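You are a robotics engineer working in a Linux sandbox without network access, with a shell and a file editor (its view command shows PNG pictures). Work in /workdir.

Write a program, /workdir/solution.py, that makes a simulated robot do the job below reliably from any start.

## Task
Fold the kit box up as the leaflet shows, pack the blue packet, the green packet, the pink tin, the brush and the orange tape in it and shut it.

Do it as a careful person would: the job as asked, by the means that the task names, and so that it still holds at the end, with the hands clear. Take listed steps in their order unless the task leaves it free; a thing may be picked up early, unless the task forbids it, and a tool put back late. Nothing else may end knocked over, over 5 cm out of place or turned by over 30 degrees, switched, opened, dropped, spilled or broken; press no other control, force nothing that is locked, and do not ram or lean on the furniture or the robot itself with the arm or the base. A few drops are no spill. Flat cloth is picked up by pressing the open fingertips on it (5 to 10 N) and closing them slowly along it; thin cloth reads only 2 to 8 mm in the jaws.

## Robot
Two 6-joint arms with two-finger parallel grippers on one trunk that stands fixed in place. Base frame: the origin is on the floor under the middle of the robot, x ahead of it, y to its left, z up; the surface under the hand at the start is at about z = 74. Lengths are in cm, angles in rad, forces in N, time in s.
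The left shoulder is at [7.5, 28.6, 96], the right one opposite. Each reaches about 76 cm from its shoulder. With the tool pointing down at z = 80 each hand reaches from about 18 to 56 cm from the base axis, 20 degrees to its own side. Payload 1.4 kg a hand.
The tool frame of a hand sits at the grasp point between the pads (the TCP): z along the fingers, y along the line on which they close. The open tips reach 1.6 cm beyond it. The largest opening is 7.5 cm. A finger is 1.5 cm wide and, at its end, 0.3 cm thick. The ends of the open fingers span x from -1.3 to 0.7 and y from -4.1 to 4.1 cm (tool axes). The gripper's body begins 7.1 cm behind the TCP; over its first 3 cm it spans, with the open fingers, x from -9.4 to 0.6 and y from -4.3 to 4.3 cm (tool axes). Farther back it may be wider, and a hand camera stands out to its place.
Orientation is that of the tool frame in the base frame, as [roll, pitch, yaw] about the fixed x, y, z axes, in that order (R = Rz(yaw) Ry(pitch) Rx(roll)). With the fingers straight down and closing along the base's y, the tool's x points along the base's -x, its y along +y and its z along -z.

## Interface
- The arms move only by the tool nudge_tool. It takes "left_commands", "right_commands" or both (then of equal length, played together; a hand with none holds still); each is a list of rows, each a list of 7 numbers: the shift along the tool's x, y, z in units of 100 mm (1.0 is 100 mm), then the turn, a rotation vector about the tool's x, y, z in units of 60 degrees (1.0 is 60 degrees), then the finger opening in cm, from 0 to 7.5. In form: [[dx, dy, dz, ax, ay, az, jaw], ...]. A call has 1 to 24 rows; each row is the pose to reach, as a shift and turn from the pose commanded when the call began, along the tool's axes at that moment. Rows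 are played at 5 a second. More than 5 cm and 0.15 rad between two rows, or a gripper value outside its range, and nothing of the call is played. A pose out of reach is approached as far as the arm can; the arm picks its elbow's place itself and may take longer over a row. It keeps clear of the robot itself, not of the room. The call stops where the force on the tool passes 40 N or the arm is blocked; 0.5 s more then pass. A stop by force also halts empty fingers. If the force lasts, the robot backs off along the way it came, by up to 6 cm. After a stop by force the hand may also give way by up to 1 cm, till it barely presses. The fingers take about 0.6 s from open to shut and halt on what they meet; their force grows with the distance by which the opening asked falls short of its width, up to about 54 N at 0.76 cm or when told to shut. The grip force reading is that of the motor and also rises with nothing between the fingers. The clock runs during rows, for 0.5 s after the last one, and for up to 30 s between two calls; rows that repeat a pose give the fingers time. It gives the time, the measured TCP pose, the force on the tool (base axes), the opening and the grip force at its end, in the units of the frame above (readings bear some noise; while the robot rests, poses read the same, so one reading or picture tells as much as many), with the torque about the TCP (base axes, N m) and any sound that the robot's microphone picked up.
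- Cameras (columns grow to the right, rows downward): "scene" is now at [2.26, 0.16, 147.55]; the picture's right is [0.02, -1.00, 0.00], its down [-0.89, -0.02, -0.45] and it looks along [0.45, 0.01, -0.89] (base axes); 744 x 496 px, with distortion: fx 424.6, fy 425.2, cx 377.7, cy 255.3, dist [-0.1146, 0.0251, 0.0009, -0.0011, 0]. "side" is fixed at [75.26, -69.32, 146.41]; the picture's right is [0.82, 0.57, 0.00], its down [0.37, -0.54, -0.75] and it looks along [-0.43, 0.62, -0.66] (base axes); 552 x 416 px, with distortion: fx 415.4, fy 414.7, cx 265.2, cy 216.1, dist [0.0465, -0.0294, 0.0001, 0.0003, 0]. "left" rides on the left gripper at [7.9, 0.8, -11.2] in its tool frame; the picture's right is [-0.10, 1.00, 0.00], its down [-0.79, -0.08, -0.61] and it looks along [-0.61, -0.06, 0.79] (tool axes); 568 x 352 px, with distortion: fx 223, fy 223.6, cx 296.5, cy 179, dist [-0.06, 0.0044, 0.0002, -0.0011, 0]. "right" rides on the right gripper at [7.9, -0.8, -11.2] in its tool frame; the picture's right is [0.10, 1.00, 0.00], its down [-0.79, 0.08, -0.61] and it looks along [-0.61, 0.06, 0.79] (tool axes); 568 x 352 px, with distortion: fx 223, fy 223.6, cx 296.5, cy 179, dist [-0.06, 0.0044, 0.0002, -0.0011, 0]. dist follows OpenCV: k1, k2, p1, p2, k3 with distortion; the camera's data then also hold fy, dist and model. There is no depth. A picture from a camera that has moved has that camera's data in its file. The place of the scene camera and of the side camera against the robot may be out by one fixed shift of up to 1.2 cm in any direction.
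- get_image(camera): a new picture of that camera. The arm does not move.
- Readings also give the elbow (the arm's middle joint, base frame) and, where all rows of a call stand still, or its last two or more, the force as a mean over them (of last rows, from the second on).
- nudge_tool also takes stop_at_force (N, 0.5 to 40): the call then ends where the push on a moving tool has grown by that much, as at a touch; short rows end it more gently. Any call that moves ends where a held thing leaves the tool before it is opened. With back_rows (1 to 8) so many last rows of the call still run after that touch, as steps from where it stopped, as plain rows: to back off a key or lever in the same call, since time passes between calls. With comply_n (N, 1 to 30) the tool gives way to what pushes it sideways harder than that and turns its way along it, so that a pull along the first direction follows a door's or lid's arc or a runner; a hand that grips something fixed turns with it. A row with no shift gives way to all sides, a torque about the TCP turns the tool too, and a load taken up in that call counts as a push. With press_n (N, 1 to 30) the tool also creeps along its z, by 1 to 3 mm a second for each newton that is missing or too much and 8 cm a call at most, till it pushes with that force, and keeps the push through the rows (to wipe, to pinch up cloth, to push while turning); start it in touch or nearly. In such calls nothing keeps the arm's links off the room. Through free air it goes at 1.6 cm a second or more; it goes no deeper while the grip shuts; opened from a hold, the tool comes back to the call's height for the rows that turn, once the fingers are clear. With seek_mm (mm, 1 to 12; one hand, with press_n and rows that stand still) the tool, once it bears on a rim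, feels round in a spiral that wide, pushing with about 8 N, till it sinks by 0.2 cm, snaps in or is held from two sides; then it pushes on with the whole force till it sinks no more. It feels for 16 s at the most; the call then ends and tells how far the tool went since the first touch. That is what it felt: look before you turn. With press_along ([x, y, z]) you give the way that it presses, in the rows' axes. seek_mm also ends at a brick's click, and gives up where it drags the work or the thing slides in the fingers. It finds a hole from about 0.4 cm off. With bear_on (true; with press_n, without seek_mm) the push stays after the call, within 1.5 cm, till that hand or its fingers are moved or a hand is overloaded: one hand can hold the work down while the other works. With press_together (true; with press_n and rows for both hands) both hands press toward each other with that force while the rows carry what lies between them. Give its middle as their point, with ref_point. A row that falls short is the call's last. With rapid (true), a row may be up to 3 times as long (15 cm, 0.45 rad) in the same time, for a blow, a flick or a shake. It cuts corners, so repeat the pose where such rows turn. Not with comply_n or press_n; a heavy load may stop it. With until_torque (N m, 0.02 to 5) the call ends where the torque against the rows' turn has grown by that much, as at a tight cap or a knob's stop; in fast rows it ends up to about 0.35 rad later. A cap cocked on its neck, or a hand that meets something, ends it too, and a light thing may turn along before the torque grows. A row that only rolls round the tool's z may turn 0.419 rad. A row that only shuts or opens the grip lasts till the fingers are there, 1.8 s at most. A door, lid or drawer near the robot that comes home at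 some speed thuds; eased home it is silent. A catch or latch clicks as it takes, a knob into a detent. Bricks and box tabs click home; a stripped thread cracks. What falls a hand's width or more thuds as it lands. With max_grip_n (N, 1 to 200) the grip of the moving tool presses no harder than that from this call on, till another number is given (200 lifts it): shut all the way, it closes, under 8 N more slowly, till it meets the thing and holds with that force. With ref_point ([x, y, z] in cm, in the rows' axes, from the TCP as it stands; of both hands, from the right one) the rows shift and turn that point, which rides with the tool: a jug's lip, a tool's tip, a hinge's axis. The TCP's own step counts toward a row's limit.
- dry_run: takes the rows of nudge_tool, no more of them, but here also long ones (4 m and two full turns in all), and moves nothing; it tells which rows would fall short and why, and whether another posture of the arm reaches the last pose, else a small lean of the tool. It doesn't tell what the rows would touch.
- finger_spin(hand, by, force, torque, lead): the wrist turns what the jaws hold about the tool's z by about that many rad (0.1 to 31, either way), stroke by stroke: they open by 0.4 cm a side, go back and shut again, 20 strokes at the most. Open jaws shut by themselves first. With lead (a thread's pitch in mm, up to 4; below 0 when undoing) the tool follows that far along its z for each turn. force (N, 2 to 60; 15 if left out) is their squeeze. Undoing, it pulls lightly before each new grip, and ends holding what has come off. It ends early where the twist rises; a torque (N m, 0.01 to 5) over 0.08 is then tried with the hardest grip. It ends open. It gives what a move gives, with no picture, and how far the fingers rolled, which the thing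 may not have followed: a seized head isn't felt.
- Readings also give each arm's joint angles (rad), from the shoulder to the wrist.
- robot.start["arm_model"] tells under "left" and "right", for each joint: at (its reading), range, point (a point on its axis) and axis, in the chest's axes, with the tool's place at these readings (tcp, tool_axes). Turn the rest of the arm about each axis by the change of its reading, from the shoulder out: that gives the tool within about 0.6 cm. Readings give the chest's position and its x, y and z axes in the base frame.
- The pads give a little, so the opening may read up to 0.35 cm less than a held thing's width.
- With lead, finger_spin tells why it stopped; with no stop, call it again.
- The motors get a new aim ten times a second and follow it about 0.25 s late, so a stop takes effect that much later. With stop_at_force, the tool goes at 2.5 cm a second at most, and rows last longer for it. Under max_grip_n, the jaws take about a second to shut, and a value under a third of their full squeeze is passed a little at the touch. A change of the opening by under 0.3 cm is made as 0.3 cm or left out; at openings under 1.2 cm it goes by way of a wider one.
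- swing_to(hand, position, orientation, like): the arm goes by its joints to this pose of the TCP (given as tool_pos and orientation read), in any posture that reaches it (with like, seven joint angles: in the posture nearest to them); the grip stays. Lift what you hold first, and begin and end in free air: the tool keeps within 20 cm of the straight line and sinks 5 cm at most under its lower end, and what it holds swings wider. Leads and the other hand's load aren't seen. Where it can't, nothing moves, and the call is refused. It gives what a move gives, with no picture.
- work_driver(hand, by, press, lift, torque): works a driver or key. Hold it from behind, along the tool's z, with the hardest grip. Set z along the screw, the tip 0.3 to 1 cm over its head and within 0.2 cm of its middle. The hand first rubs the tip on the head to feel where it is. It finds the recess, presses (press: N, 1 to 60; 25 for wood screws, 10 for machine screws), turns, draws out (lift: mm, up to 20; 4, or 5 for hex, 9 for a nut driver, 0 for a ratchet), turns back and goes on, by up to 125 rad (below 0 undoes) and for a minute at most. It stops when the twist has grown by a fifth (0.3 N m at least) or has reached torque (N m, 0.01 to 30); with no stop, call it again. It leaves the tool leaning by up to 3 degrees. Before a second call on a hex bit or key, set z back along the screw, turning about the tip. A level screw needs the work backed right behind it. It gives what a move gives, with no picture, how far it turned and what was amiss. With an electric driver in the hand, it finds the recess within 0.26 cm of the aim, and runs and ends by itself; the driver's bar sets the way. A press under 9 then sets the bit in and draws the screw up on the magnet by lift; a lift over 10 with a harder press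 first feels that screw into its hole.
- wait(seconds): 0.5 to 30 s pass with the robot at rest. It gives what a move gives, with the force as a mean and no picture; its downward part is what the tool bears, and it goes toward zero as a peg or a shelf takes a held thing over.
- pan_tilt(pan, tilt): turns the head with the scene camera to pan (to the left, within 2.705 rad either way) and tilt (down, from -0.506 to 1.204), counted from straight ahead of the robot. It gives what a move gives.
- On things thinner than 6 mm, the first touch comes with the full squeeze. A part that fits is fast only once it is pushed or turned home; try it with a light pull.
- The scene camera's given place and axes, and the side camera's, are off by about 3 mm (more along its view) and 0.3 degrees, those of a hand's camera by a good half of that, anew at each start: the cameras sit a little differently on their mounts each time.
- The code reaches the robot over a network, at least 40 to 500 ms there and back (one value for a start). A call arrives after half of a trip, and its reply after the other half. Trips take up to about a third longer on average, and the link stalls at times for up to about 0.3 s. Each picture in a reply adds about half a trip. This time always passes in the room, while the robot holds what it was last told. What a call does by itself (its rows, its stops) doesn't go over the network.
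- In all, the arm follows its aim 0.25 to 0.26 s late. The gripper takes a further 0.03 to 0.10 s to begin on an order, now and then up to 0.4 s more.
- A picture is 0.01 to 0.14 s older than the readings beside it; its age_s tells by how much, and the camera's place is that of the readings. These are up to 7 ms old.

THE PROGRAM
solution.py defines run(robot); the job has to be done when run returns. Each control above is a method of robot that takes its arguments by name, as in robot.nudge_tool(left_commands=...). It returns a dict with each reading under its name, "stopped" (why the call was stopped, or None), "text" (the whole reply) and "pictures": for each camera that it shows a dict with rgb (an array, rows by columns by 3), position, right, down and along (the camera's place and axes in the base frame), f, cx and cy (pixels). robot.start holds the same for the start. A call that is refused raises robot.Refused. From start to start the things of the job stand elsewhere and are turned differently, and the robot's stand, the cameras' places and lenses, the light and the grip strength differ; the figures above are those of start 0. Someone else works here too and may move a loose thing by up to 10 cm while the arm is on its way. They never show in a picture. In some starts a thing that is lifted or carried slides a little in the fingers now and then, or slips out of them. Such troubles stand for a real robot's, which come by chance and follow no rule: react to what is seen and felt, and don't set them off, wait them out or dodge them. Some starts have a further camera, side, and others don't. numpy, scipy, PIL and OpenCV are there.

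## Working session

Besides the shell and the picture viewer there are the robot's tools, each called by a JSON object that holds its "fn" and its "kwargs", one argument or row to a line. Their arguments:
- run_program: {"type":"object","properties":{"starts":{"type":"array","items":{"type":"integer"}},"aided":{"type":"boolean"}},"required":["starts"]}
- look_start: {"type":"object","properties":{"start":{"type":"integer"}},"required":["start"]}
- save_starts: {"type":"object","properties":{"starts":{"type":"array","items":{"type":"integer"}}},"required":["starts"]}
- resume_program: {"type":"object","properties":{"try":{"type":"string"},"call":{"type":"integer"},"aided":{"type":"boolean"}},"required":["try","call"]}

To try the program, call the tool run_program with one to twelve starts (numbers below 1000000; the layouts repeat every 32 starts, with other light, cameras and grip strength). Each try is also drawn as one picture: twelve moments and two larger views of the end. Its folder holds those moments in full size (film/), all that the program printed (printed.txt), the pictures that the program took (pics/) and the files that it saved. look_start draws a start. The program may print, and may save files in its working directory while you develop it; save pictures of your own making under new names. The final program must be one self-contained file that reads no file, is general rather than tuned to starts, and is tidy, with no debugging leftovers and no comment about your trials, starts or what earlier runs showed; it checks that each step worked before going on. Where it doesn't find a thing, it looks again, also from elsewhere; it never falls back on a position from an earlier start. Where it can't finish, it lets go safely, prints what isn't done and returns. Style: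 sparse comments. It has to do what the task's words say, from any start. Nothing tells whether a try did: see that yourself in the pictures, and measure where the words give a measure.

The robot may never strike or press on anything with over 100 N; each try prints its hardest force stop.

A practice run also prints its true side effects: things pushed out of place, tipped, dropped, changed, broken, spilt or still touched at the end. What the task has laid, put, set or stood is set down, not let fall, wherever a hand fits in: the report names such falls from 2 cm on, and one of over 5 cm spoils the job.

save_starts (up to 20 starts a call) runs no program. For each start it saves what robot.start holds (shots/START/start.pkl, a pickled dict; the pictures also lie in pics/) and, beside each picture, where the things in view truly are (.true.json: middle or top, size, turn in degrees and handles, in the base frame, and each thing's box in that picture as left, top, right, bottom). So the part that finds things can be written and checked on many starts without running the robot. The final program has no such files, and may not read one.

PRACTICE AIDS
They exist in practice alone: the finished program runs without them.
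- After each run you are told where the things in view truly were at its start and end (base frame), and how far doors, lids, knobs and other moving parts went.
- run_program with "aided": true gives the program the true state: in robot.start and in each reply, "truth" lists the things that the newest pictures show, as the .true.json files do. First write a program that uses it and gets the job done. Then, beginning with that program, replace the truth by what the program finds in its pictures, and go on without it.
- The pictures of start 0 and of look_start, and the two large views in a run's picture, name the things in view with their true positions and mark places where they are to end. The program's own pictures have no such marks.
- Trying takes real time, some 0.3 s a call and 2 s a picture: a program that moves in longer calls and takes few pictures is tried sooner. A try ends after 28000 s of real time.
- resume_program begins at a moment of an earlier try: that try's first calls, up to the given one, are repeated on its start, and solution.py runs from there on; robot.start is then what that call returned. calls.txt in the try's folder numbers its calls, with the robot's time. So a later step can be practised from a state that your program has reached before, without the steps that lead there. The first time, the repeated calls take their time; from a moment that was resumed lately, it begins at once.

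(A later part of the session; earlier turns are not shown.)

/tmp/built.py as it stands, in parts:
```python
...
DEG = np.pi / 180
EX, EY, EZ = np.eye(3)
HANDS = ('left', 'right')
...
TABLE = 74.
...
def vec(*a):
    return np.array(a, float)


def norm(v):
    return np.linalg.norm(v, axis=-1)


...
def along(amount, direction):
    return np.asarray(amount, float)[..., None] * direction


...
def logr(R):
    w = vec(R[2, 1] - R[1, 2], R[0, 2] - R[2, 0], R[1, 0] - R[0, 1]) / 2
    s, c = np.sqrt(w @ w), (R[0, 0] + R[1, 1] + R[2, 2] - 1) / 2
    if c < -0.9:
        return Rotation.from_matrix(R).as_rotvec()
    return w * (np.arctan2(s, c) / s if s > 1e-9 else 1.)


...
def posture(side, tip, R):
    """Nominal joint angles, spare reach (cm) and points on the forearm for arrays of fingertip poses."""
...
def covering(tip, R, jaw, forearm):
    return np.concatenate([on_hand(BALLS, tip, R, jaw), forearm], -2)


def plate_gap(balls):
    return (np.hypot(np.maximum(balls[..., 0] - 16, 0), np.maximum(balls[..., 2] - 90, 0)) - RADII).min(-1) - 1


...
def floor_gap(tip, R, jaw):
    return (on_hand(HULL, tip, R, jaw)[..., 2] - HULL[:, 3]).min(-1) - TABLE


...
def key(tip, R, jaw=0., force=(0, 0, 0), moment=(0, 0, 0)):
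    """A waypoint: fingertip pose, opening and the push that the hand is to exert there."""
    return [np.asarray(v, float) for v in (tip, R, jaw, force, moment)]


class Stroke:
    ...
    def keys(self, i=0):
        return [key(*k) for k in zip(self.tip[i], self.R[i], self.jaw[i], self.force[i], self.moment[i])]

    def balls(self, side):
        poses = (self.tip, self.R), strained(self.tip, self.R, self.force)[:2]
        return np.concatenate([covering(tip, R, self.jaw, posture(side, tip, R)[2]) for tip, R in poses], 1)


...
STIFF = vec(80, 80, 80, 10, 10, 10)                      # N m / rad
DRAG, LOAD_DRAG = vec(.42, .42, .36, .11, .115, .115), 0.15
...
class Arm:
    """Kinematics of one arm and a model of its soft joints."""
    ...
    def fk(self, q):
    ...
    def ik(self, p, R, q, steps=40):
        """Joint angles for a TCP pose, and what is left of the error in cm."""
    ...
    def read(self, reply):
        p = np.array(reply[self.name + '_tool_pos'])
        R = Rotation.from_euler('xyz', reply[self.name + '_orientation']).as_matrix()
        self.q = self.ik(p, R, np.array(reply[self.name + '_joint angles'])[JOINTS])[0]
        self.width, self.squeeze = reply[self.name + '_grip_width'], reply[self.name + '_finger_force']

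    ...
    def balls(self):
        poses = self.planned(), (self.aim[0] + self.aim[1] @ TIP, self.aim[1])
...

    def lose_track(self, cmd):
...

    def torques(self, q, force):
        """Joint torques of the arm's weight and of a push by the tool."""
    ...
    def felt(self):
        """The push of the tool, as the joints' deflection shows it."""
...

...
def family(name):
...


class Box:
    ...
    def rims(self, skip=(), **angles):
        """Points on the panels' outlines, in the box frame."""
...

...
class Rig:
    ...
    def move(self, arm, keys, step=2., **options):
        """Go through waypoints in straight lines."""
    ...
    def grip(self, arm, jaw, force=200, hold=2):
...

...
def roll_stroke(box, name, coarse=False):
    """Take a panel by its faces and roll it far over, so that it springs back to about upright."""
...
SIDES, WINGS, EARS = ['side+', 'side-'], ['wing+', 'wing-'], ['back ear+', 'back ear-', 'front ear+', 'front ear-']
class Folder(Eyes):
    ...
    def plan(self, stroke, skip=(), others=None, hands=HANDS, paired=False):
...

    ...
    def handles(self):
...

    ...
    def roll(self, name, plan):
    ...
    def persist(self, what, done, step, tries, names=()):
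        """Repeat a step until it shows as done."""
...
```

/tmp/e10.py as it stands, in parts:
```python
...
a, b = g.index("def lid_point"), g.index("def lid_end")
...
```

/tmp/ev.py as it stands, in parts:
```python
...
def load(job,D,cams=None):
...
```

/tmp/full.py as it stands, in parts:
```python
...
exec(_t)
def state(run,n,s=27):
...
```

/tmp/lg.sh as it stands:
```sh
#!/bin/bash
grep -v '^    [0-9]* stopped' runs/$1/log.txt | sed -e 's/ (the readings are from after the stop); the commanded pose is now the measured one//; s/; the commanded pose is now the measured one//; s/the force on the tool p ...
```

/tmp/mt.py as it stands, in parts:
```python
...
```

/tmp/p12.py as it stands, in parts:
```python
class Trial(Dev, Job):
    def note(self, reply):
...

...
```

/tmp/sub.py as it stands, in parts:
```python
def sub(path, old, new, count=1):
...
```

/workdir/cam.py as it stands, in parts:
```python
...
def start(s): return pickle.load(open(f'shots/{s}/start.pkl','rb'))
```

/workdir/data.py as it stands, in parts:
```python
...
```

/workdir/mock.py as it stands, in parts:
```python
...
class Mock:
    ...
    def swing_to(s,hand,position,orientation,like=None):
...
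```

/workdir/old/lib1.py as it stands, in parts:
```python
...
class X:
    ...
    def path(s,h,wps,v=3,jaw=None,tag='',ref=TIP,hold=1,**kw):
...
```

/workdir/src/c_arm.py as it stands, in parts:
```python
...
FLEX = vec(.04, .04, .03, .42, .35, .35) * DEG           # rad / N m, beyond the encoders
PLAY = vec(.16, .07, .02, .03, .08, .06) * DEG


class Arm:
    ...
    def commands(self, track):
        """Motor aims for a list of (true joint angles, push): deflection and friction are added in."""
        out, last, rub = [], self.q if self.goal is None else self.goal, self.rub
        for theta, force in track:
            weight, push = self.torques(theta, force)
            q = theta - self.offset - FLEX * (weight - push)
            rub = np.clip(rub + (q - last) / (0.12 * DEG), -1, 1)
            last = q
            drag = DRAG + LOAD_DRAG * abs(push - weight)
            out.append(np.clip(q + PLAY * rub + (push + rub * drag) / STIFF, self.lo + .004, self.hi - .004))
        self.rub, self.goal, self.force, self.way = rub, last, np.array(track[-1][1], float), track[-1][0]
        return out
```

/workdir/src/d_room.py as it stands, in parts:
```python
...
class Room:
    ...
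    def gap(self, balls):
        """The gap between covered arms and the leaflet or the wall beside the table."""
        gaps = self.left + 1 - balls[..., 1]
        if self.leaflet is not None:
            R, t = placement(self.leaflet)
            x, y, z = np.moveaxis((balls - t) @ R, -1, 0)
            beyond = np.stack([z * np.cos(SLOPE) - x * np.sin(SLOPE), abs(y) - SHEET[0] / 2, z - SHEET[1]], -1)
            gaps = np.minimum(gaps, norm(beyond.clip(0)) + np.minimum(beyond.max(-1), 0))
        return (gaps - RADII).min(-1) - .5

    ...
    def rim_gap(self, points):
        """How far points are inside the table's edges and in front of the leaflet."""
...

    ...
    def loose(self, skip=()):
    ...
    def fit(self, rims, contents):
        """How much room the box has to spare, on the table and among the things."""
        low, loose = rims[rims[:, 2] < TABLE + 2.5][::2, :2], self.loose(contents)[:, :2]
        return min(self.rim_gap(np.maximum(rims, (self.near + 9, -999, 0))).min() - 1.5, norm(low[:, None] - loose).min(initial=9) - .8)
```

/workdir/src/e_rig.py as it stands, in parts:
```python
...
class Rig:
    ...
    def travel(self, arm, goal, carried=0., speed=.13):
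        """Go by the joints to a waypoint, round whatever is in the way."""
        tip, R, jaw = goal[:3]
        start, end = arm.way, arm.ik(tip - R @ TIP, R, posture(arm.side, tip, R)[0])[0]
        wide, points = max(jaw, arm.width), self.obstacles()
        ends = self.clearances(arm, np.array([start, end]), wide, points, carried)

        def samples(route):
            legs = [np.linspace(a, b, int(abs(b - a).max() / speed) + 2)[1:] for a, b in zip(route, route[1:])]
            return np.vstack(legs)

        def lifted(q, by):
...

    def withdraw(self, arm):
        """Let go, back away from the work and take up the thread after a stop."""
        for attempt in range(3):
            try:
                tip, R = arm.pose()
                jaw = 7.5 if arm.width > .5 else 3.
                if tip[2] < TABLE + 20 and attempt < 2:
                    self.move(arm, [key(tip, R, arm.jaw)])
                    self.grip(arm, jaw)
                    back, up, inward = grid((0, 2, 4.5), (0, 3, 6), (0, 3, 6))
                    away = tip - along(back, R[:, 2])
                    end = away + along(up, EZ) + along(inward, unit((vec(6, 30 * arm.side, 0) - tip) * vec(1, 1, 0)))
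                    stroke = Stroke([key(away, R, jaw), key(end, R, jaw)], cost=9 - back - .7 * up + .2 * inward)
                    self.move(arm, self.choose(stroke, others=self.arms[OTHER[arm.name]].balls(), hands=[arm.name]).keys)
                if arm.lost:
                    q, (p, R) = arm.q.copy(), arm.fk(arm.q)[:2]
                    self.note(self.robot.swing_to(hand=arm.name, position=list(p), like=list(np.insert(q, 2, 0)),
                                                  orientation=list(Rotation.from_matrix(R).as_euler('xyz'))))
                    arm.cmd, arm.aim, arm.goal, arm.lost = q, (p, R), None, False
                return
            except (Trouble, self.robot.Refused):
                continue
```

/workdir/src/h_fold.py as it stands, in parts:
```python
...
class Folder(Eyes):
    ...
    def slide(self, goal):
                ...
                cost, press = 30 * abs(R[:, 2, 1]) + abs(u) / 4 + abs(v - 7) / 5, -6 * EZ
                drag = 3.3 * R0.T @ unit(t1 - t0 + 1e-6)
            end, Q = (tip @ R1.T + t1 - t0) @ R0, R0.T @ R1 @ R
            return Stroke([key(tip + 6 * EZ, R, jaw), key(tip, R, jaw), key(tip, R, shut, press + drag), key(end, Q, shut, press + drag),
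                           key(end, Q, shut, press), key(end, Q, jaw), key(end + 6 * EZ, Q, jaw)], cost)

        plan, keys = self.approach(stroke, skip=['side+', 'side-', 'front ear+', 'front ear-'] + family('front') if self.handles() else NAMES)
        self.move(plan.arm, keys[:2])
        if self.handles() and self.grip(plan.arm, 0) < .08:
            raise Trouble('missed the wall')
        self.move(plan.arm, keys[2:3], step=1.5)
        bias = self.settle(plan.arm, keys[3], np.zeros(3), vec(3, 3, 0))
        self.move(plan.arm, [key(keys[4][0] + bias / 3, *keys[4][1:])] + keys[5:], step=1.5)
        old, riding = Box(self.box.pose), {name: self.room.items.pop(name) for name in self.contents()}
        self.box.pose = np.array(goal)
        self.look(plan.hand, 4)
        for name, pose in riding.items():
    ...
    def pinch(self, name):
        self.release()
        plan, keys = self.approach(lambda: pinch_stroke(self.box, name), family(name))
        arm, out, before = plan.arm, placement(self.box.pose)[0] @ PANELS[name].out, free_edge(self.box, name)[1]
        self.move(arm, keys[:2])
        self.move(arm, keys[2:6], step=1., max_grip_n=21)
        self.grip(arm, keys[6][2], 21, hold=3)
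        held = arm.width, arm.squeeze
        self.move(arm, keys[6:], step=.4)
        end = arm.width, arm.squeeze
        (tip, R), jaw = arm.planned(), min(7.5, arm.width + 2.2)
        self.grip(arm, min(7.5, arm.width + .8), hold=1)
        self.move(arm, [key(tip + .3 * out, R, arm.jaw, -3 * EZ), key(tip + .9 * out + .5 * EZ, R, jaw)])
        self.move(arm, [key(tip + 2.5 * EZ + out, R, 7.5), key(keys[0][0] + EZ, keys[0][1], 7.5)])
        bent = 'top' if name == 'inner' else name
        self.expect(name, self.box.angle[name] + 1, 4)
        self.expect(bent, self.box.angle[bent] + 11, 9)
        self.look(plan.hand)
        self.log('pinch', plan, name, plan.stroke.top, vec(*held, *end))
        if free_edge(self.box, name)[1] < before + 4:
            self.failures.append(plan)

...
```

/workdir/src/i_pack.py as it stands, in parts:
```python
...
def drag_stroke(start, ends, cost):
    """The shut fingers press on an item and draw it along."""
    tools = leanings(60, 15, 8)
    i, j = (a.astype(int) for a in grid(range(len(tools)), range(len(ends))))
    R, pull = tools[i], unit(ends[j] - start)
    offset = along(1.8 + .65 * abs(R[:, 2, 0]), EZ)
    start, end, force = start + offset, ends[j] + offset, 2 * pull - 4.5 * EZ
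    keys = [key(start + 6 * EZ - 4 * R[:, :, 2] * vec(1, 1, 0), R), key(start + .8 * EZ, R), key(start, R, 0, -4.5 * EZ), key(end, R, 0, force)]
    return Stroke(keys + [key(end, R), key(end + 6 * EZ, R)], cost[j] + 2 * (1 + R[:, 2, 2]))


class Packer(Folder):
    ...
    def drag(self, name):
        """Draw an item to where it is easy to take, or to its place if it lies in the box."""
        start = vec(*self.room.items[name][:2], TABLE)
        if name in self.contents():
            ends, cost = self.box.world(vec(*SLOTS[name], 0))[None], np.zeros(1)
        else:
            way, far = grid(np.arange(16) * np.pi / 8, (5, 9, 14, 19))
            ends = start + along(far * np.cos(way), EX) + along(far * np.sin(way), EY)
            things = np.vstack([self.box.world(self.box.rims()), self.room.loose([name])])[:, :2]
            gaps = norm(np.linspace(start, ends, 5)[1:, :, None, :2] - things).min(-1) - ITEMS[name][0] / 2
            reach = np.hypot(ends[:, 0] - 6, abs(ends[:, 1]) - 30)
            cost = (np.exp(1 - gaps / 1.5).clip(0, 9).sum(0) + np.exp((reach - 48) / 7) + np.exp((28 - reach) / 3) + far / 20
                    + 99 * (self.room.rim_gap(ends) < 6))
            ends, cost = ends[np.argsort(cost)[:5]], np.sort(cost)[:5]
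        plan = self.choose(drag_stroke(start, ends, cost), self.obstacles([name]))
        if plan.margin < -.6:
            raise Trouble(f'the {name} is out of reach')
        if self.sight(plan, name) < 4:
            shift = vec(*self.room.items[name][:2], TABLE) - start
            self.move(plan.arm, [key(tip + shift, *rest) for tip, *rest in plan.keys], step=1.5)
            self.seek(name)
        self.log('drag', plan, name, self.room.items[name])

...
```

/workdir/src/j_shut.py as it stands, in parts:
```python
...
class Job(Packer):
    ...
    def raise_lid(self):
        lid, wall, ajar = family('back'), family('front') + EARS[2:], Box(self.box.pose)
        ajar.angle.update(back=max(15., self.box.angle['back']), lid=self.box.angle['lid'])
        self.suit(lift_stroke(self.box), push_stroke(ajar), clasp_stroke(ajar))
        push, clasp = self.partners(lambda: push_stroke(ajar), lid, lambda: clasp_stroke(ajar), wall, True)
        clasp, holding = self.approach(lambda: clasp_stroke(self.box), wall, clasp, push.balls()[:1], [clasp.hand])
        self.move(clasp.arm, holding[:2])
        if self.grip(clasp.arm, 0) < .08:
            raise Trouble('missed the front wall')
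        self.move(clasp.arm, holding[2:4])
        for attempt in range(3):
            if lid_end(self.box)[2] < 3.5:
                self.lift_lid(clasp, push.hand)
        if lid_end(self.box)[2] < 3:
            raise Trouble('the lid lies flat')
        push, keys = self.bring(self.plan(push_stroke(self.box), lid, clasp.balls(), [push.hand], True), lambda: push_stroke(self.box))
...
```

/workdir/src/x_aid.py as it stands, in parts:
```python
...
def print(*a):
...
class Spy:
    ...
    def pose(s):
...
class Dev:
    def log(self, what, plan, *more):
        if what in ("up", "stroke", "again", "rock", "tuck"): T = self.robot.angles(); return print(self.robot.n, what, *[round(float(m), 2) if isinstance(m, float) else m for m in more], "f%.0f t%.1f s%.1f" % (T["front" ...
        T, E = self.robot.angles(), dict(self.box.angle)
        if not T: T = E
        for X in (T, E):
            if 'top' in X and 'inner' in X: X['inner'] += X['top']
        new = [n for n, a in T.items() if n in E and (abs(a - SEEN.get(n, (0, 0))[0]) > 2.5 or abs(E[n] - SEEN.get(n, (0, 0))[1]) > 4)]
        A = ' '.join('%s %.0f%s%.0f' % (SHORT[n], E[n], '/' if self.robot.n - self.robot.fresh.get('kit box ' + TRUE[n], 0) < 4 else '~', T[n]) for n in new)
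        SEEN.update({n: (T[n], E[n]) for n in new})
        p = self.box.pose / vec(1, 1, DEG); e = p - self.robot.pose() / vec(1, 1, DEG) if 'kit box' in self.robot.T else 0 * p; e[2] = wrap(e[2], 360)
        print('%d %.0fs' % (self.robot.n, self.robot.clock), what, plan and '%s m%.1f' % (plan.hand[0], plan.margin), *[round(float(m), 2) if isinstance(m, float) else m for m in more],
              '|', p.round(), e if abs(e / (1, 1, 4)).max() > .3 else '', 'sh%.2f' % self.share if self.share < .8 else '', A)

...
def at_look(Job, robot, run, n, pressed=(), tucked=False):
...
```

```bash
cd /workdir; cat > /tmp/blk.py <<'EOF'
exec(open('/tmp/full.py').read())
import glob,re
arms={h:Arm(h,cam.start(27)) for h in HANDS}
rows=[]
for f in sorted(glob.glob('/workdir/runs/1[01]*_start*/forces.txt')+glob.glob('/workdir/runs/089*_start*/forces.txt')):
    for l in open(f):
        v=[np.array(x.split(),float) for x in re.findall(r'\[([^\]]*)\]',l)]
        if len(v)<6: continue
        h='left' if l.split()[1]=='l' else 'right'; a=arms[h]; plan,read,felt,q,tip,z=v[:6]
        st=l.split('w ')[1][4:].strip()
        if st: 
            rows.append((f[14:25],l.split()[0],h,None,q,tip,z,read,st)); continue
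        w,push=a.torques(q,np.r_[plan,0,0,0]); d=(push+np.sign(push)*(DRAG+LOAD_DRAG*abs(push-w)))/STIFF
        p0,R0=a.fk(q)[:2]; p1,R1=a.fk(q+d)[:2]
        rows.append((f[14:25],l.split()[0],h,(norm(p1-p0),norm(logr(R0.T@R1)),abs(d[:3]).max(),abs(d[3:]).max(),norm(plan)),q,tip,z,read,''))
ok=np.array([r[3] for r in rows if r[3]])
print(len(ok)); print(np.percentile(ok,(50,90,97,99,100),axis=0).round(2))
for r in rows:
    if 'something outside' in r[8]:
        a=arms[r[2]]; w,push=a.torques(r[4],vec(0,0,-28,0,0,0)); d=(push+np.sign(push)*(DRAG+LOAD_DRAG*abs(push-w)))/STIFF; p0,R0=a.fk(r[4])[:2]; p1,R1=a.fk(r[4]+d)[:2]
        print(r[0],r[1],r[2][0],r[4],r[5],r[8][8:16],'if 28N:',np.round((norm(p1-p0),norm(logr(R0.T@R1)),abs(d[:3]).max(),abs(d[3:]).max()),2))
top=sorted([r for r in rows if r[3]],key=lambda r:-r[3][0])[:25]
for r in top: print(r[0],r[1],r[2][0],np.round(r[3],2),r[7])
EOF
python3 /tmp/blk.py
```

```text
1122
[[ 7.42  0.17  0.11  0.13 23.55]
 [12.    0.34  0.16  0.25 28.16]
 [14.08  0.41  0.18  0.37 28.16]
 [15.44  0.45  0.18  0.45 28.17]
 [17.26  0.55  0.19  0.51 29.  ]]
109_start41 148 l [17.26  0.55  0.18  0.25 28.16] [ 1.7 -1.1 28.5]
109_start41 149 l [17.26  0.55  0.18  0.25 28.16] [ 3.3  0.1 29.6]
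109_start41 161 l [17.26  0.55  0.18  0.25 28.16] [ 1.9 -0.6 28. ]
109_start41 162 l [17.26  0.55  0.18  0.25 28.16] [ 1.7  1.1 27.8]
109_start41 151 l [16.9   0.54  0.14  0.32 24.29] [-0.8 -3.8 16.7]
109_start41 164 l [16.9   0.54  0.14  0.32 24.29] [-3.1 -2.8 21.3]
109_start57 76 l [16.5   0.49  0.18  0.2  28.16] [-0.8 -1.4  2.8]
109_start57 77 l [16.5   0.49  0.18  0.2  28.16] [ 1.  -0.5  2.3]
109_start41 152 l [16.33  0.52  0.13  0.31 24.29] [-2.1 -3.4 17.9]
109_start41 165 l [16.19  0.52  0.13  0.3  24.29] [-3.2 -2.3 18.8]
109_start61 173 l [15.52  0.46  0.19  0.15 28.16] [ 1.7 -0.1 25.7]
089_start15 216 l [15.48  0.43  0.19  0.13 28.16] [-2.2 -1.5 28. ]
109_start57 379 r [15.27  0.42  0.19  0.12 28.16] [ 1.3  0.2 28.6]
109_start48 230 r [15.05  0.4   0.18  0.11 28.17] [ 2.1 -0.6 27.8]
109_start48 243 r [15.05  0.4   0.18  0.11 28.17] [ 0.7 -1.1 27.2]
109_start48 244 r [15.05  0.4   0.18  0.11 28.17] [ 1.3 -3.2 26.6]
109_start63 146 r [14.96  0.45  0.18  0.16 28.17] [-0.6  0.4 27.8]
109_start63 147 r [14.96  0.45  0.18  0.16 28.17] [ 2.5 -0.2 28.8]
109_start63 159 r [14.96  0.45  0.18  0.16 28.17] [ 1.6  0.8 28.6]
109_start63 160 r [14.96  0.45  0.18  0.16 28.17] [ 1.8 -0.9 28.8]
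109_start57 51 l [14.88  0.42  0.18  0.13 28.16] [ 1.2 -0.7  0.9]
089_start14 502 l [14.62  0.42  0.18  0.12 28.16] [ 4.8  0.8 23.7]
109_start36 118 r [14.48  0.42  0.18  0.12 28.17] [ 1.  -0.7 27.1]
109_start36 119 r [14.48  0.42  0.18  0.12 28.17] [ 2.3 -1.  26.5]
109_start36 131 r [14.48  0.42  0.18  0.12 28.17] [ 0.2 -0.1 26.3]
```

```bash
cd /workdir; cat > /tmp/blk.py <<'EOF'
exec(open('/tmp/full.py').read())
import glob,re
arms={h:Arm(h,cam.start(27)) for h in HANDS}
out=[]
for run in sorted(glob.glob('/workdir/runs/109_start*')+glob.glob('/workdir/runs/089_start*')):
    looks=sorted(int(f[-8:-4]) for f in glob.glob(run+'/look*.pkl'))
    for l in open(run+'/log.txt'):
        m=re.match(r'(\d+) \d+s pinch (.) \S+ (\S+)',l); b=re.match(r'    (\d+) stopped in row (\d+) \((.).*something outside',l)
        if m: n,h,lab=int(m[1]),m[2],''
        elif b: n,h,lab=int(b[1]),b[3],'BLOCK row '+b[2]
        else: continue
        k=max(x for x in looks if x<n); D=pickle.load(open(run+'/look%04d.pkl'%k,'rb')); h='left' if h=='l' else 'right'; a=arms[h]
        p,R=a.fk(D['arms'][h]['way'])[:2]; q=a.ik(p-6*EZ,R,D['arms'][h]['way'])[0]
        w,push=a.torques(q,vec(0,0,-28,0,0,0)); d=(push+np.sign(push)*(DRAG+LOAD_DRAG*abs(push-w)))/STIFF; p1,R1=a.fk(q+d)[:2]
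        out.append((round(abs(d[1]),3),round(float(norm(p1-p+6*EZ)),1),run[-11:],n,k,h[0],lab,d.round(2)))
out.sort(key=lambda o:-o[0])
print(len(out))
for i,o in enumerate(out):
    if i<32 or o[6]: print(*o)
EOF
python3 /tmp/blk.py
```

```text
176
0.201 18.0 109_start57 301 299 l BLOCK row 13 [ 0.    0.2   0.11  0.17  0.08 -0.02]
0.198 17.3 109_start41 100 98 l BLOCK row 13 [ 0.    0.2   0.11  0.15  0.09 -0.02]
0.198 17.7 109_start57 392 390 r BLOCK row 13 [ 0.    0.2   0.11  0.17  0.08 -0.02]
0.195 16.9 109_start63 109 107 r BLOCK row 13 [ 0.    0.2   0.11  0.15  0.09 -0.02]
0.191 15.6 109_start61 240 238 r BLOCK row 13 [ 0.    0.19  0.11  0.11  0.05 -0.02]
0.19 15.3 089_start29 218 216 r BLOCK row 11 [ 0.    0.19  0.11  0.1   0.05 -0.02]
0.188 17.6 109_start57 71 61 l  [ 0.    0.19  0.11  0.21 -0.02  0.02]
0.188 15.1 109_start57 289 287 l BLOCK row 13 [ 0.    0.19  0.1   0.09  0.06 -0.02]
0.187 15.3 /089_start4 243 233 r  [ 0.    0.19  0.11  0.11  0.05 -0.02]
0.187 14.6 109_start41 64 62 l BLOCK row 13 [ 0.    0.19  0.1   0.08  0.06 -0.02]
0.186 15.3 /089_start4 230 220 r  [ 0.    0.19  0.1   0.11  0.05 -0.02]
0.185 14.5 089_start15 217 214 l BLOCK row 1 [ 0.    0.18  0.1   0.08 -0.06  0.02]
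0.185 14.4 109_start63 97 95 r BLOCK row 13 [ 0.    0.19  0.1   0.07  0.06 -0.02]
0.184 14.7 109_start48 251 241 r  [ 0.    0.18  0.1   0.09  0.06 -0.02]
0.184 14.5 109_start57 380 377 r BLOCK row 1 [ 0.    0.18  0.1   0.09  0.06 -0.02]
0.183 14.5 109_start48 238 228 r  [ 0.    0.18  0.1   0.09  0.06 -0.02]
0.181 13.0 109_start57 404 402 r BLOCK row 13 [ 0.    0.18  0.1   0.02  0.03 -0.02]
0.178 14.8 109_start48 79 69 l  [ 0.    0.18  0.1   0.13 -0.03  0.02]
0.177 12.0 /089_start4 145 135 l  [ 0.    0.18  0.09 -0.02  0.02 -0.02]
0.177 12.8 109_start41 248 238 r  [ 0.    0.18  0.09  0.03  0.04 -0.02]
0.177 12.6 109_start57 277 275 l BLOCK row 13 [ 0.    0.18  0.09  0.02  0.03 -0.02]
0.176 12.7 109_start41 261 251 r  [ 0.    0.18  0.09  0.03  0.04 -0.02]
0.175 12.3 /089_start1 125 115 l  [ 0.    0.17  0.09  0.02  0.03 -0.02]
0.175 12.3 089_start29 158 148 l  [ 0.    0.17  0.09  0.02  0.03 -0.02]
0.175 11.9 /089_start4 132 122 l  [ 0.    0.18  0.09 -0.02  0.02 -0.02]
0.175 12.3 109_start41 113 110 l BLOCK row 1 [ 0.    0.17  0.09  0.02  0.03 -0.02]
0.175 14.5 109_start48 132 122 l  [ 0.    0.17  0.1   0.13 -0.03  0.02]
0.175 14.5 109_start57 58 48 l  [ 0.    0.17  0.1   0.13 -0.03  0.02]
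0.175 16.5 109_start57 84 74 l  [ 0.    0.18  0.11  0.21 -0.02  0.02]
0.174 12.4 089_start29 206 203 r BLOCK row 1 [ 0.    0.17  0.09  0.03  0.03 -0.02]
0.174 12.4 109_start38 120 110 l  [ 0.    0.17  0.09  0.03  0.03 -0.02]
0.174 14.5 109_start48 119 109 l  [ 0.    0.17  0.1   0.13 -0.03  0.02]
0.173 12.4 109_start61 228 226 r BLOCK row 13 [ 0.    0.17  0.09  0.03  0.04 -0.02]
0.171 10.9 109_start61 252 250 r BLOCK row 13 [ 0.    0.17  0.09 -0.08  0.02 -0.02]
```

```bash
cd /workdir; python3 - <<'EOF'
import sys; sys.path.append('/tmp')
from sub import *
R_='/workdir/src/d_room.py'; P='/workdir/src/i_pack.py'; J='/workdir/src/j_shut.py'
sub(C,"PLAY = vec(.16, .07, .02, .03, .08, .06) * DEG\n","PLAY = vec(.16, .07, .02, .03, .08, .06) * DEG\nBLOCKED = .165                                           # rad; a big joint that lags more counts as blocked\n")
sub(C,"""            weight, push = self.torques(theta, force)
            q = theta""","""            weight, push = self.torques(theta, force)
            for again in range(2):
                push = push / max(1., ((abs(push) + DRAG + LOAD_DRAG * abs(push - weight)) / STIFF)[:3].max() / BLOCKED)
            q = theta""")
sub(E,"""        tip, R, jaw = goal[:3]
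        start, end""","""        if abs(arm.q - arm.cmd).max() > .08:
            self.regain(arm)
        tip, R, jaw = goal[:3]
        start, end""")
sub(E,"""                if arm.lost:
                    q, (p, R) = arm.q.copy(), arm.fk(arm.q)[:2]
                    self.note(self.robot.swing_to(hand=arm.name, position=list(p), like=list(np.insert(q, 2, 0)),
                                                  orientation=list(Rotation.from_matrix(R).as_euler('xyz'))))
                    arm.cmd, arm.aim, arm.goal, arm.lost = q, (p, R), None, False
""","""                if arm.lost:
                    self.regain(arm)
""")
sub(E,"""    def withdraw(self, arm):
""","""    def regain(self, arm):
        \"\"\"Command the pose where the arm is, so that the commanded pose is known again.\"\"\"
        q, (p, R) = arm.q.copy(), arm.fk(arm.q)[:2]
        self.note(self.robot.swing_to(hand=arm.name, position=list(p), like=list(np.insert(q, 2, 0)),
                                      orientation=list(Rotation.from_matrix(R).as_euler('xyz'))))
        arm.lose_track(q)
        arm.lost = False

    def withdraw(self, arm):
""")
sub(R_,"gaps = self.left + 1 - balls[..., 1]","gaps = self.left - 2 - balls[..., 1]")
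sub(R_,"""        low, loose = rims[rims[:, 2] < TABLE + 2.5][::2, :2], self.loose(contents)[:, :2]
        return min(self.rim_gap(np.maximum(rims, (self.near + 9, -999, 0))).min() - 1.5, norm(low[:, None] - loose).min(initial=9) - .8)""",
"""        low, loose = rims[rims[:, 2] < TABLE + 2.5][::2, :2], self.loose(contents)[:, :2]
        berth = .8 + np.clip(5 - (loose[:, 0] - self.near), 0, 4)
        return min(self.rim_gap(np.maximum(rims, (self.near + 9, -999, 0))).min() - 1.5, (norm(low[:, None] - loose) - berth).min(initial=9))""")
sub(H,"if self.handles() and self.grip(plan.arm, 0) < .08:","if self.handles() and self.grip(plan.arm, 0, 14, hold=4) < .08:")
sub(J,"if self.grip(clasp.arm, 0) < .08:","if self.grip(clasp.arm, 0, 14, hold=4) < .08:")
sub(H,"""        self.move(arm, keys[:2])
        self.move(arm, keys[2:5], step=1.)
        self.grip(arm, 0)
        self.move(arm, keys[5:6], step=1.)
""","""        rise = 0.
        for part, step in ((keys[:2], 2.), (keys[2:3], 1.), (keys[3:5], 1.)):
            self.move(arm, [key(tip + rise * EZ, *rest) for tip, *rest in part], step)
            rise = max(0., arm.pose()[0][2] - part[-1][0][2])
            self.log('rise', None, rise, arm.felt())
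        self.grip(arm, 0)
        self.move(arm, keys[5:6], step=1.)
""")
sub(P,"""    offset = along(1.8 + .65 * abs(R[:, 2, 0]), EZ)
""","""    offset = 1.8 * EZ + along(.65 * np.clip(8 * R[:, 2, 0], -1, 1), R[:, :, 0]) - .3 * pull
""")
sub(P,"""            self.move(plan.arm, [key(tip + shift, *rest) for tip, *rest in plan.keys], step=1.5)
""","""            keys = [key(tip + shift, *rest) for tip, *rest in plan.keys]
            self.move(plan.arm, keys[:3], step=1., hold=3)
            self.move(plan.arm, keys[3:], step=1.)
""")
X='/workdir/src/x_aid.py'
sub(X,'''        if what in ("up",''','''        if what == 'rise': return more[0] > .35 and print(self.robot.n, 'rise %.2f' % more[0], more[1])
        if what in ("up",''')
EOF
cat /tmp/p10.py; cat > /tmp/p10b.py <<'EOF'
class Trial(Dev, Job):
    pass

def run(robot):
    job = at_look(Trial, robot, '109_start41', 528, SIDES, True)
    job.persist('x', lambda: job.box.angle['wing-'] > 50, lambda: job.roll('wing-', None), 2)
EOF
./mk.sh /tmp/p10b.py
```

```text
class Trial(Dev, Job):
    def play(self, arm, aims, jaws, *a, **k):
        try: return super().play(arm, aims, jaws, *a, **k)
        finally:
            r = self.robot.reply; T = self.robot.angles()
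            print(self.robot.n, arm.name[0], 'tip', self.box.local(arm.pose()[0]), 'plan', self.box.local(arm.planned()[0]), 'w %.1f' % arm.width, 'F', np.array(r[arm.name + '_contact_force']), arm.felt(), 'q', arm.q, 'wing', T.get('wing-'))


def run(robot):
    job = at_look(Trial, robot, '109_start41', 528, SIDES, True)
    try:
        job.last = None
        plan = job.plan(roll_stroke(job.box, 'wing-'), family('wing-'))
        keys = plan.keys; arm = plan.arm
        for k in keys[:5]: job.move(arm, [k], step=1.)
        job.view('left'); job.view('scene'); job.view('side') if 0 else 0
        for j in (1.5, .8, 0): job.grip(arm, j); job.view('left')
        job.move(arm, keys[5:6], step=1.)
    except Exception:
        import traceback; print(traceback.format_exc()[-160:])
```

{"fn": "resume_program", "kwargs": {
  "try": "109_start41",
  "call": 528,
  "aided": true
}}

```text
start 41: the program crashed; ended at 1225 s after 22 calls; force stops 2, the hardest at 40 N; side effects: none; picture: runs/118_start41/film.png
truly, at the start (base frame, cm): kit box middle [45.4, 5.5, 74.1], turned 38.0 degrees; blue packet middle [32.1, -30.2, 74.9], turned 56.0 degrees; kit box inside top [45.3, 5.7, 74.3], turned 38.0 degrees; green packet middle [46.7, -33.5, 74.9], turned -21.0 degrees; pink tin middle [57.4, -23.6, 74.8], turned 35.0 degrees; brush middle [63.5, 46.6, 74.9], turned 135.0 degrees; orange tape middle [35.7, 57.0, 74.9], turned 71.0 degrees; kit box lid flap middle [24.7, 32.1, 74.1], turned to 0.0 degrees (shut 90.0, open 0.0); kit box right lid wing middle [40.3, 31.1, 74.1], turned to 0.0 degrees (shut 90.0, open 0.0); kit box lid middle [31.3, 23.6, 74.1], turned to -0.0 degrees (shut 90.0, open 0.0); kit box right back ear middle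 [48.2, 22.6, 74.1], turned to 0.0 degrees (shut 90.0, open 0.0); kit box left front ear middle [42.6, -11.5, 74.1], turned to 0.0 degrees (shut 90.0, open 0.0); kit box left lid wing middle [21.9, 16.7, 74.1], turned to 0.0 degrees (shut 90.0, open 0.0)
truly, at the end (base frame, cm): kit box middle [43.6, -3.2, 74.2], turned 0.0 degrees; blue packet middle [32.1, -30.2, 74.9], turned 56.0 degrees; kit box inside top [43.6, -3.1, 74.3], turned 0.0 degrees; green packet middle [46.7, -33.5, 74.9], turned -21.0 degrees; pink tin middle [57.4, -23.6, 74.8], turned 35.0 degrees; brush middle [63.5, 46.6, 74.9], turned 135.0 degrees; orange tape middle [35.7, 57.0, 74.9], turned 71.0 degrees; kit box lid flap middle [43.4, 30.4, 74.2], turned to 0.9 degrees (shut 90.0, open 0.0); kit box left lid wing middle [31.9, 20.0, 74.7], turned to 15.9 degrees (shut 90.0, open 0.0); kit box lid middle [43.5, 19.7, 74.1], turned to 0.0 degrees (shut 90.0, open 0.0); kit box wall top middle [43.6, -12.1, 79.3], turned to 79.1 degrees (shut 90.0, open 0.0); kit box front wall middle [43.6, -12.4, 76.7], turned to 89.5 degrees (shut 90.0, open 0.0); kit box inner wall middle [43.6, -11.7, 76.9], turned to 99.9 degrees (shut 90.0, open 0.0); kit box right lid wing middle [53.5, 20.1, 76.1], turned to 80.4 degrees (shut 90.0, open 0.0); kit box left side middle [33.4, -3.3, 76.7], turned to 88.8 degrees (shut 90.0, open 0.0); kit box left back ear middle [36.2, 5.6, 76.8], turned to 88.2 degrees (shut 90.0, open 0.0)
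truly, parts that move: kit box lid flap turns from 90 (shut) to 0 (open) degrees: 0 at the start, 0 to 0.9 on the way, 0.9 at the end; kit box right lid wing turns from 90 (shut) to 0 (open) degrees: 0 at the start, 0 to 80.4 on the way, 80.4 at the end; kit box lid turns from 90 (shut) to 0 (open) degrees: -0 at the start, -0 to -0 on the way, 0 at the end; kit box right back ear turns from 90 (shut) to 0 (open) degrees: 0 at the start, 0 to 81 on the way, 81 at the end; kit box left front ear turns from 90 (shut) to 0 (open) degrees: 0 at the start, 0 to 0 on the way, 0 at the end; kit box left lid wing turns from 90 (shut) to 0 (open) degrees: 0 at the start, 0 to 15.9 on the way, 15.9 at the end; kit box left back ear turns from 90 (shut) to 0 (open) degrees: 88.2 at the start, 88.2 to 88.2 on the way, 88.2 at the end; kit box back wall turns from 90 (shut) to 0 (open) degrees: -0.1 at the start, -0.1 to -0.1 on the way, -0.1 at the end
Traceback (most recent call last):
  File "solution.py", line 2288, in run
    job.persist('x', lambda: job.box.angle['wing-'] > 50, lambda: job.roll('wing-', None), 2)
    ~~~~~~~~~~~^^^^^^^^^^^^^^^^^^^^^^^^^^^^^^^^^^^^^^^^^^^^^^^^^^^^^^^^^^^^^^^^^^^^^^^^^^^^^^
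  File "solution.py", line 1727, in persist
    raise Trouble(what + ' is not done')
<run_path>.Trouble: x is not done
```

```bash
cd /workdir; /tmp/lg.sh 118_start41 | head -30; cut -c1-220 runs/118_start41/forces.txt | head
```

```text
x: the left arm stopped in row 4 (left hand): 40 N
539 1202s review None | [43 -4 0.] [-0.4 -0.4 0.3] fro 90/90 top 90/79 inn 180/179 s+ 90/89 fe+ 90~90 be+ 78/81 w+ 81/80 s- 90/89 fe- 90~90 be- 85/88 w- 17/16
x: the left arm stopped in row 4 (left hand): 40 N
550 1224s review None | [43 -4 0.] [-0.4 -0.4 0.3] cut: runs/118_start41/forces.txt: No such file or directory
```

```bash
cd /workdir; cut -c1-230 runs/115_start41/log.txt | head -12; grep -a "stopped" runs/118_start41/log.txt | cut -c1-60; sed -n '528,540p' runs/118_start41/calls.txt | tr '\n' ';'; python3 /tmp/mt.py 118_start41 a s:531 h:531;  python3 - <<'EOF'
exec(open('/tmp/full.py').read())
job,D=state('109_start41',528)
plan=job.plan(roll_stroke(job.box,'wing-'),family('wing-')); print(plan.hand,plan.margins)
for k in plan.keys[:7]:
    q,sp,fa=posture(1,k[0],k[1]); b=covering(k[0],k[1],k[2],fa)
    print(k[0],'z',k[1][:,2],'x',k[1][:,0],k[2],q,'plate',plate_gap(b).round(1),'floor',floor_gap(k[0],k[1],k[2]).round(1))
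print(job.arms['left'].lo,job.arms['left'].hi)
EOF
```

```text
529 l tip [-13.8  22.7   4.8] plan [-14.1  22.8   4.6] w 4.1 F [-0.1  0.2  1.4] [ 0.9 -0.8 -2.6] q [ 0.3 -0.1  2.9 -0.1  1.6  1.7] wing 15.9
530 l tip [-13.1  22.9   1.2] plan [-12.6  22.8   1.3] w 4.1 F [-5.6  2.9  9.8] [  5.5  -4.1 -11.9] q [ 0.3  0.2  2.9 -0.3  1.6  1.7] wing 15.9
531 l tip [-13.1  22.9   1.2] plan [-12.5  22.8   1. ] w 4.1 F [-7.1  4.8 19.9] [  9.6  -7.4 -24.6] q [ 0.3  0.2  2.9 -0.3  1.6  1.7] wing 15.9
532 l tip [-13.2  22.9   0.9] plan [-11.2  22.8   1. ] w 4.1 F [-10.9   8.4  32.9] [ 12.1  -8.9 -29.8] q [ 0.2  0.2  2.8 -0.3  1.6  1.7] wing 15.9
    533 stopped in row 2 (left hand): the force on the tool passed its limit at 43 N (the readings are from after the stop); the commanded pose is now the measured one
533 l tip [-13.6  22.9   0.9] plan [-13.6  22.9   0.9] w 3.0 F [-3.5  2.7  8.9] [-3.2  2.6  8.2] q [ 0.2  0.2  2.8 -0.3  1.6  1.7] wing 12.6
stopped in row 2 (left hand): the force on the tool passed its limit at 43 N (the readings are from after the stop); the commanded pose is now the measured one

    532 stopped in row 4 (left hand): the force on the tool 
x: the left arm stopped in row 4 (left hand): the force on t
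    543 stopped in row 4 (left hand): the force on the tool 
x: the left arm stopped in row 4 (left hand): the force on t
528 1186.2 s get_image;529 1188.0 s nudge_tool;530 1188.3 s get_image;531 1188.8 s get_image;532 1191.0 s nudge_tool;533 1192.4 s nudge_tool;534 1194.0 s nudge_tool;535 1196.5 s nudge_tool;536 1197.5 s swing_to;537 1198.5 s swing_to;538 1202.4 s nudge_tool;539 1202.7 s get_image;540 1208.6 s nudge_tool;left [ 1.27  6.83  3.63  8.97  6.09  5.14 10.67  7.76 11.13]
[29.05 19.05 78.61] z [ 0.4  -0.1  -0.91] x [-0.04 -0.99  0.1 ] 4.070716765292194 [ 0.29 -0.11  2.89 -0.07  1.59  1.84] plate 2.9 floor 8.1
[30.53 19.05 75.29] z [ 0.4  -0.1  -0.91] x [-0.04 -0.99  0.1 ] 4.070716765292194 [ 0.26  0.18  2.88 -0.34  1.58  1.81] plate 2.8 floor 4.8
[30.65 19.05 75.01] z [ 0.4  -0.1  -0.91] x [-0.04 -0.99  0.1 ] 4.070716765292194 [ 0.26  0.2   2.87 -0.36  1.58  1.81] plate 2.9 floor 4.5
[31.95 19.06 75.01] z [ 0.4  -0.1  -0.91] x [-0.04 -0.99  0.1 ] 4.070716765292194 [ 0.24  0.23  2.82 -0.34  1.57  1.8 ] plate 4.2 floor 4.5
[31.13 19.06 74.65] z [ 0.4  -0.1  -0.91] x [-0.04 -0.99  0.1 ] 2.2707167652921942 [ 0.26  0.24  2.86 -0.38  1.57  1.81] plate 3.3 floor 4.5
[32.26 19.06 77.41] z [ 0.4  -0.1  -0.91] x [-0.04 -0.99  0.1 ] 0.0 [ 0.24  0.08  2.79 -0.16  1.57  1.79] plate 5.1 floor 7.7
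[33.51 19.07 77.66] z [-0.02 -0.1  -0.99] x [ 0.01 -0.99  0.1 ] 0.0 [0.16 0.34 2.28 0.53 1.46 1.74] plate 11.6 floor 9.6
[-2.58 -1.54  0.03 -1.54  0.03 -2.06] [3.02 2.06 3.05 1.54 3.11 2.06]
```

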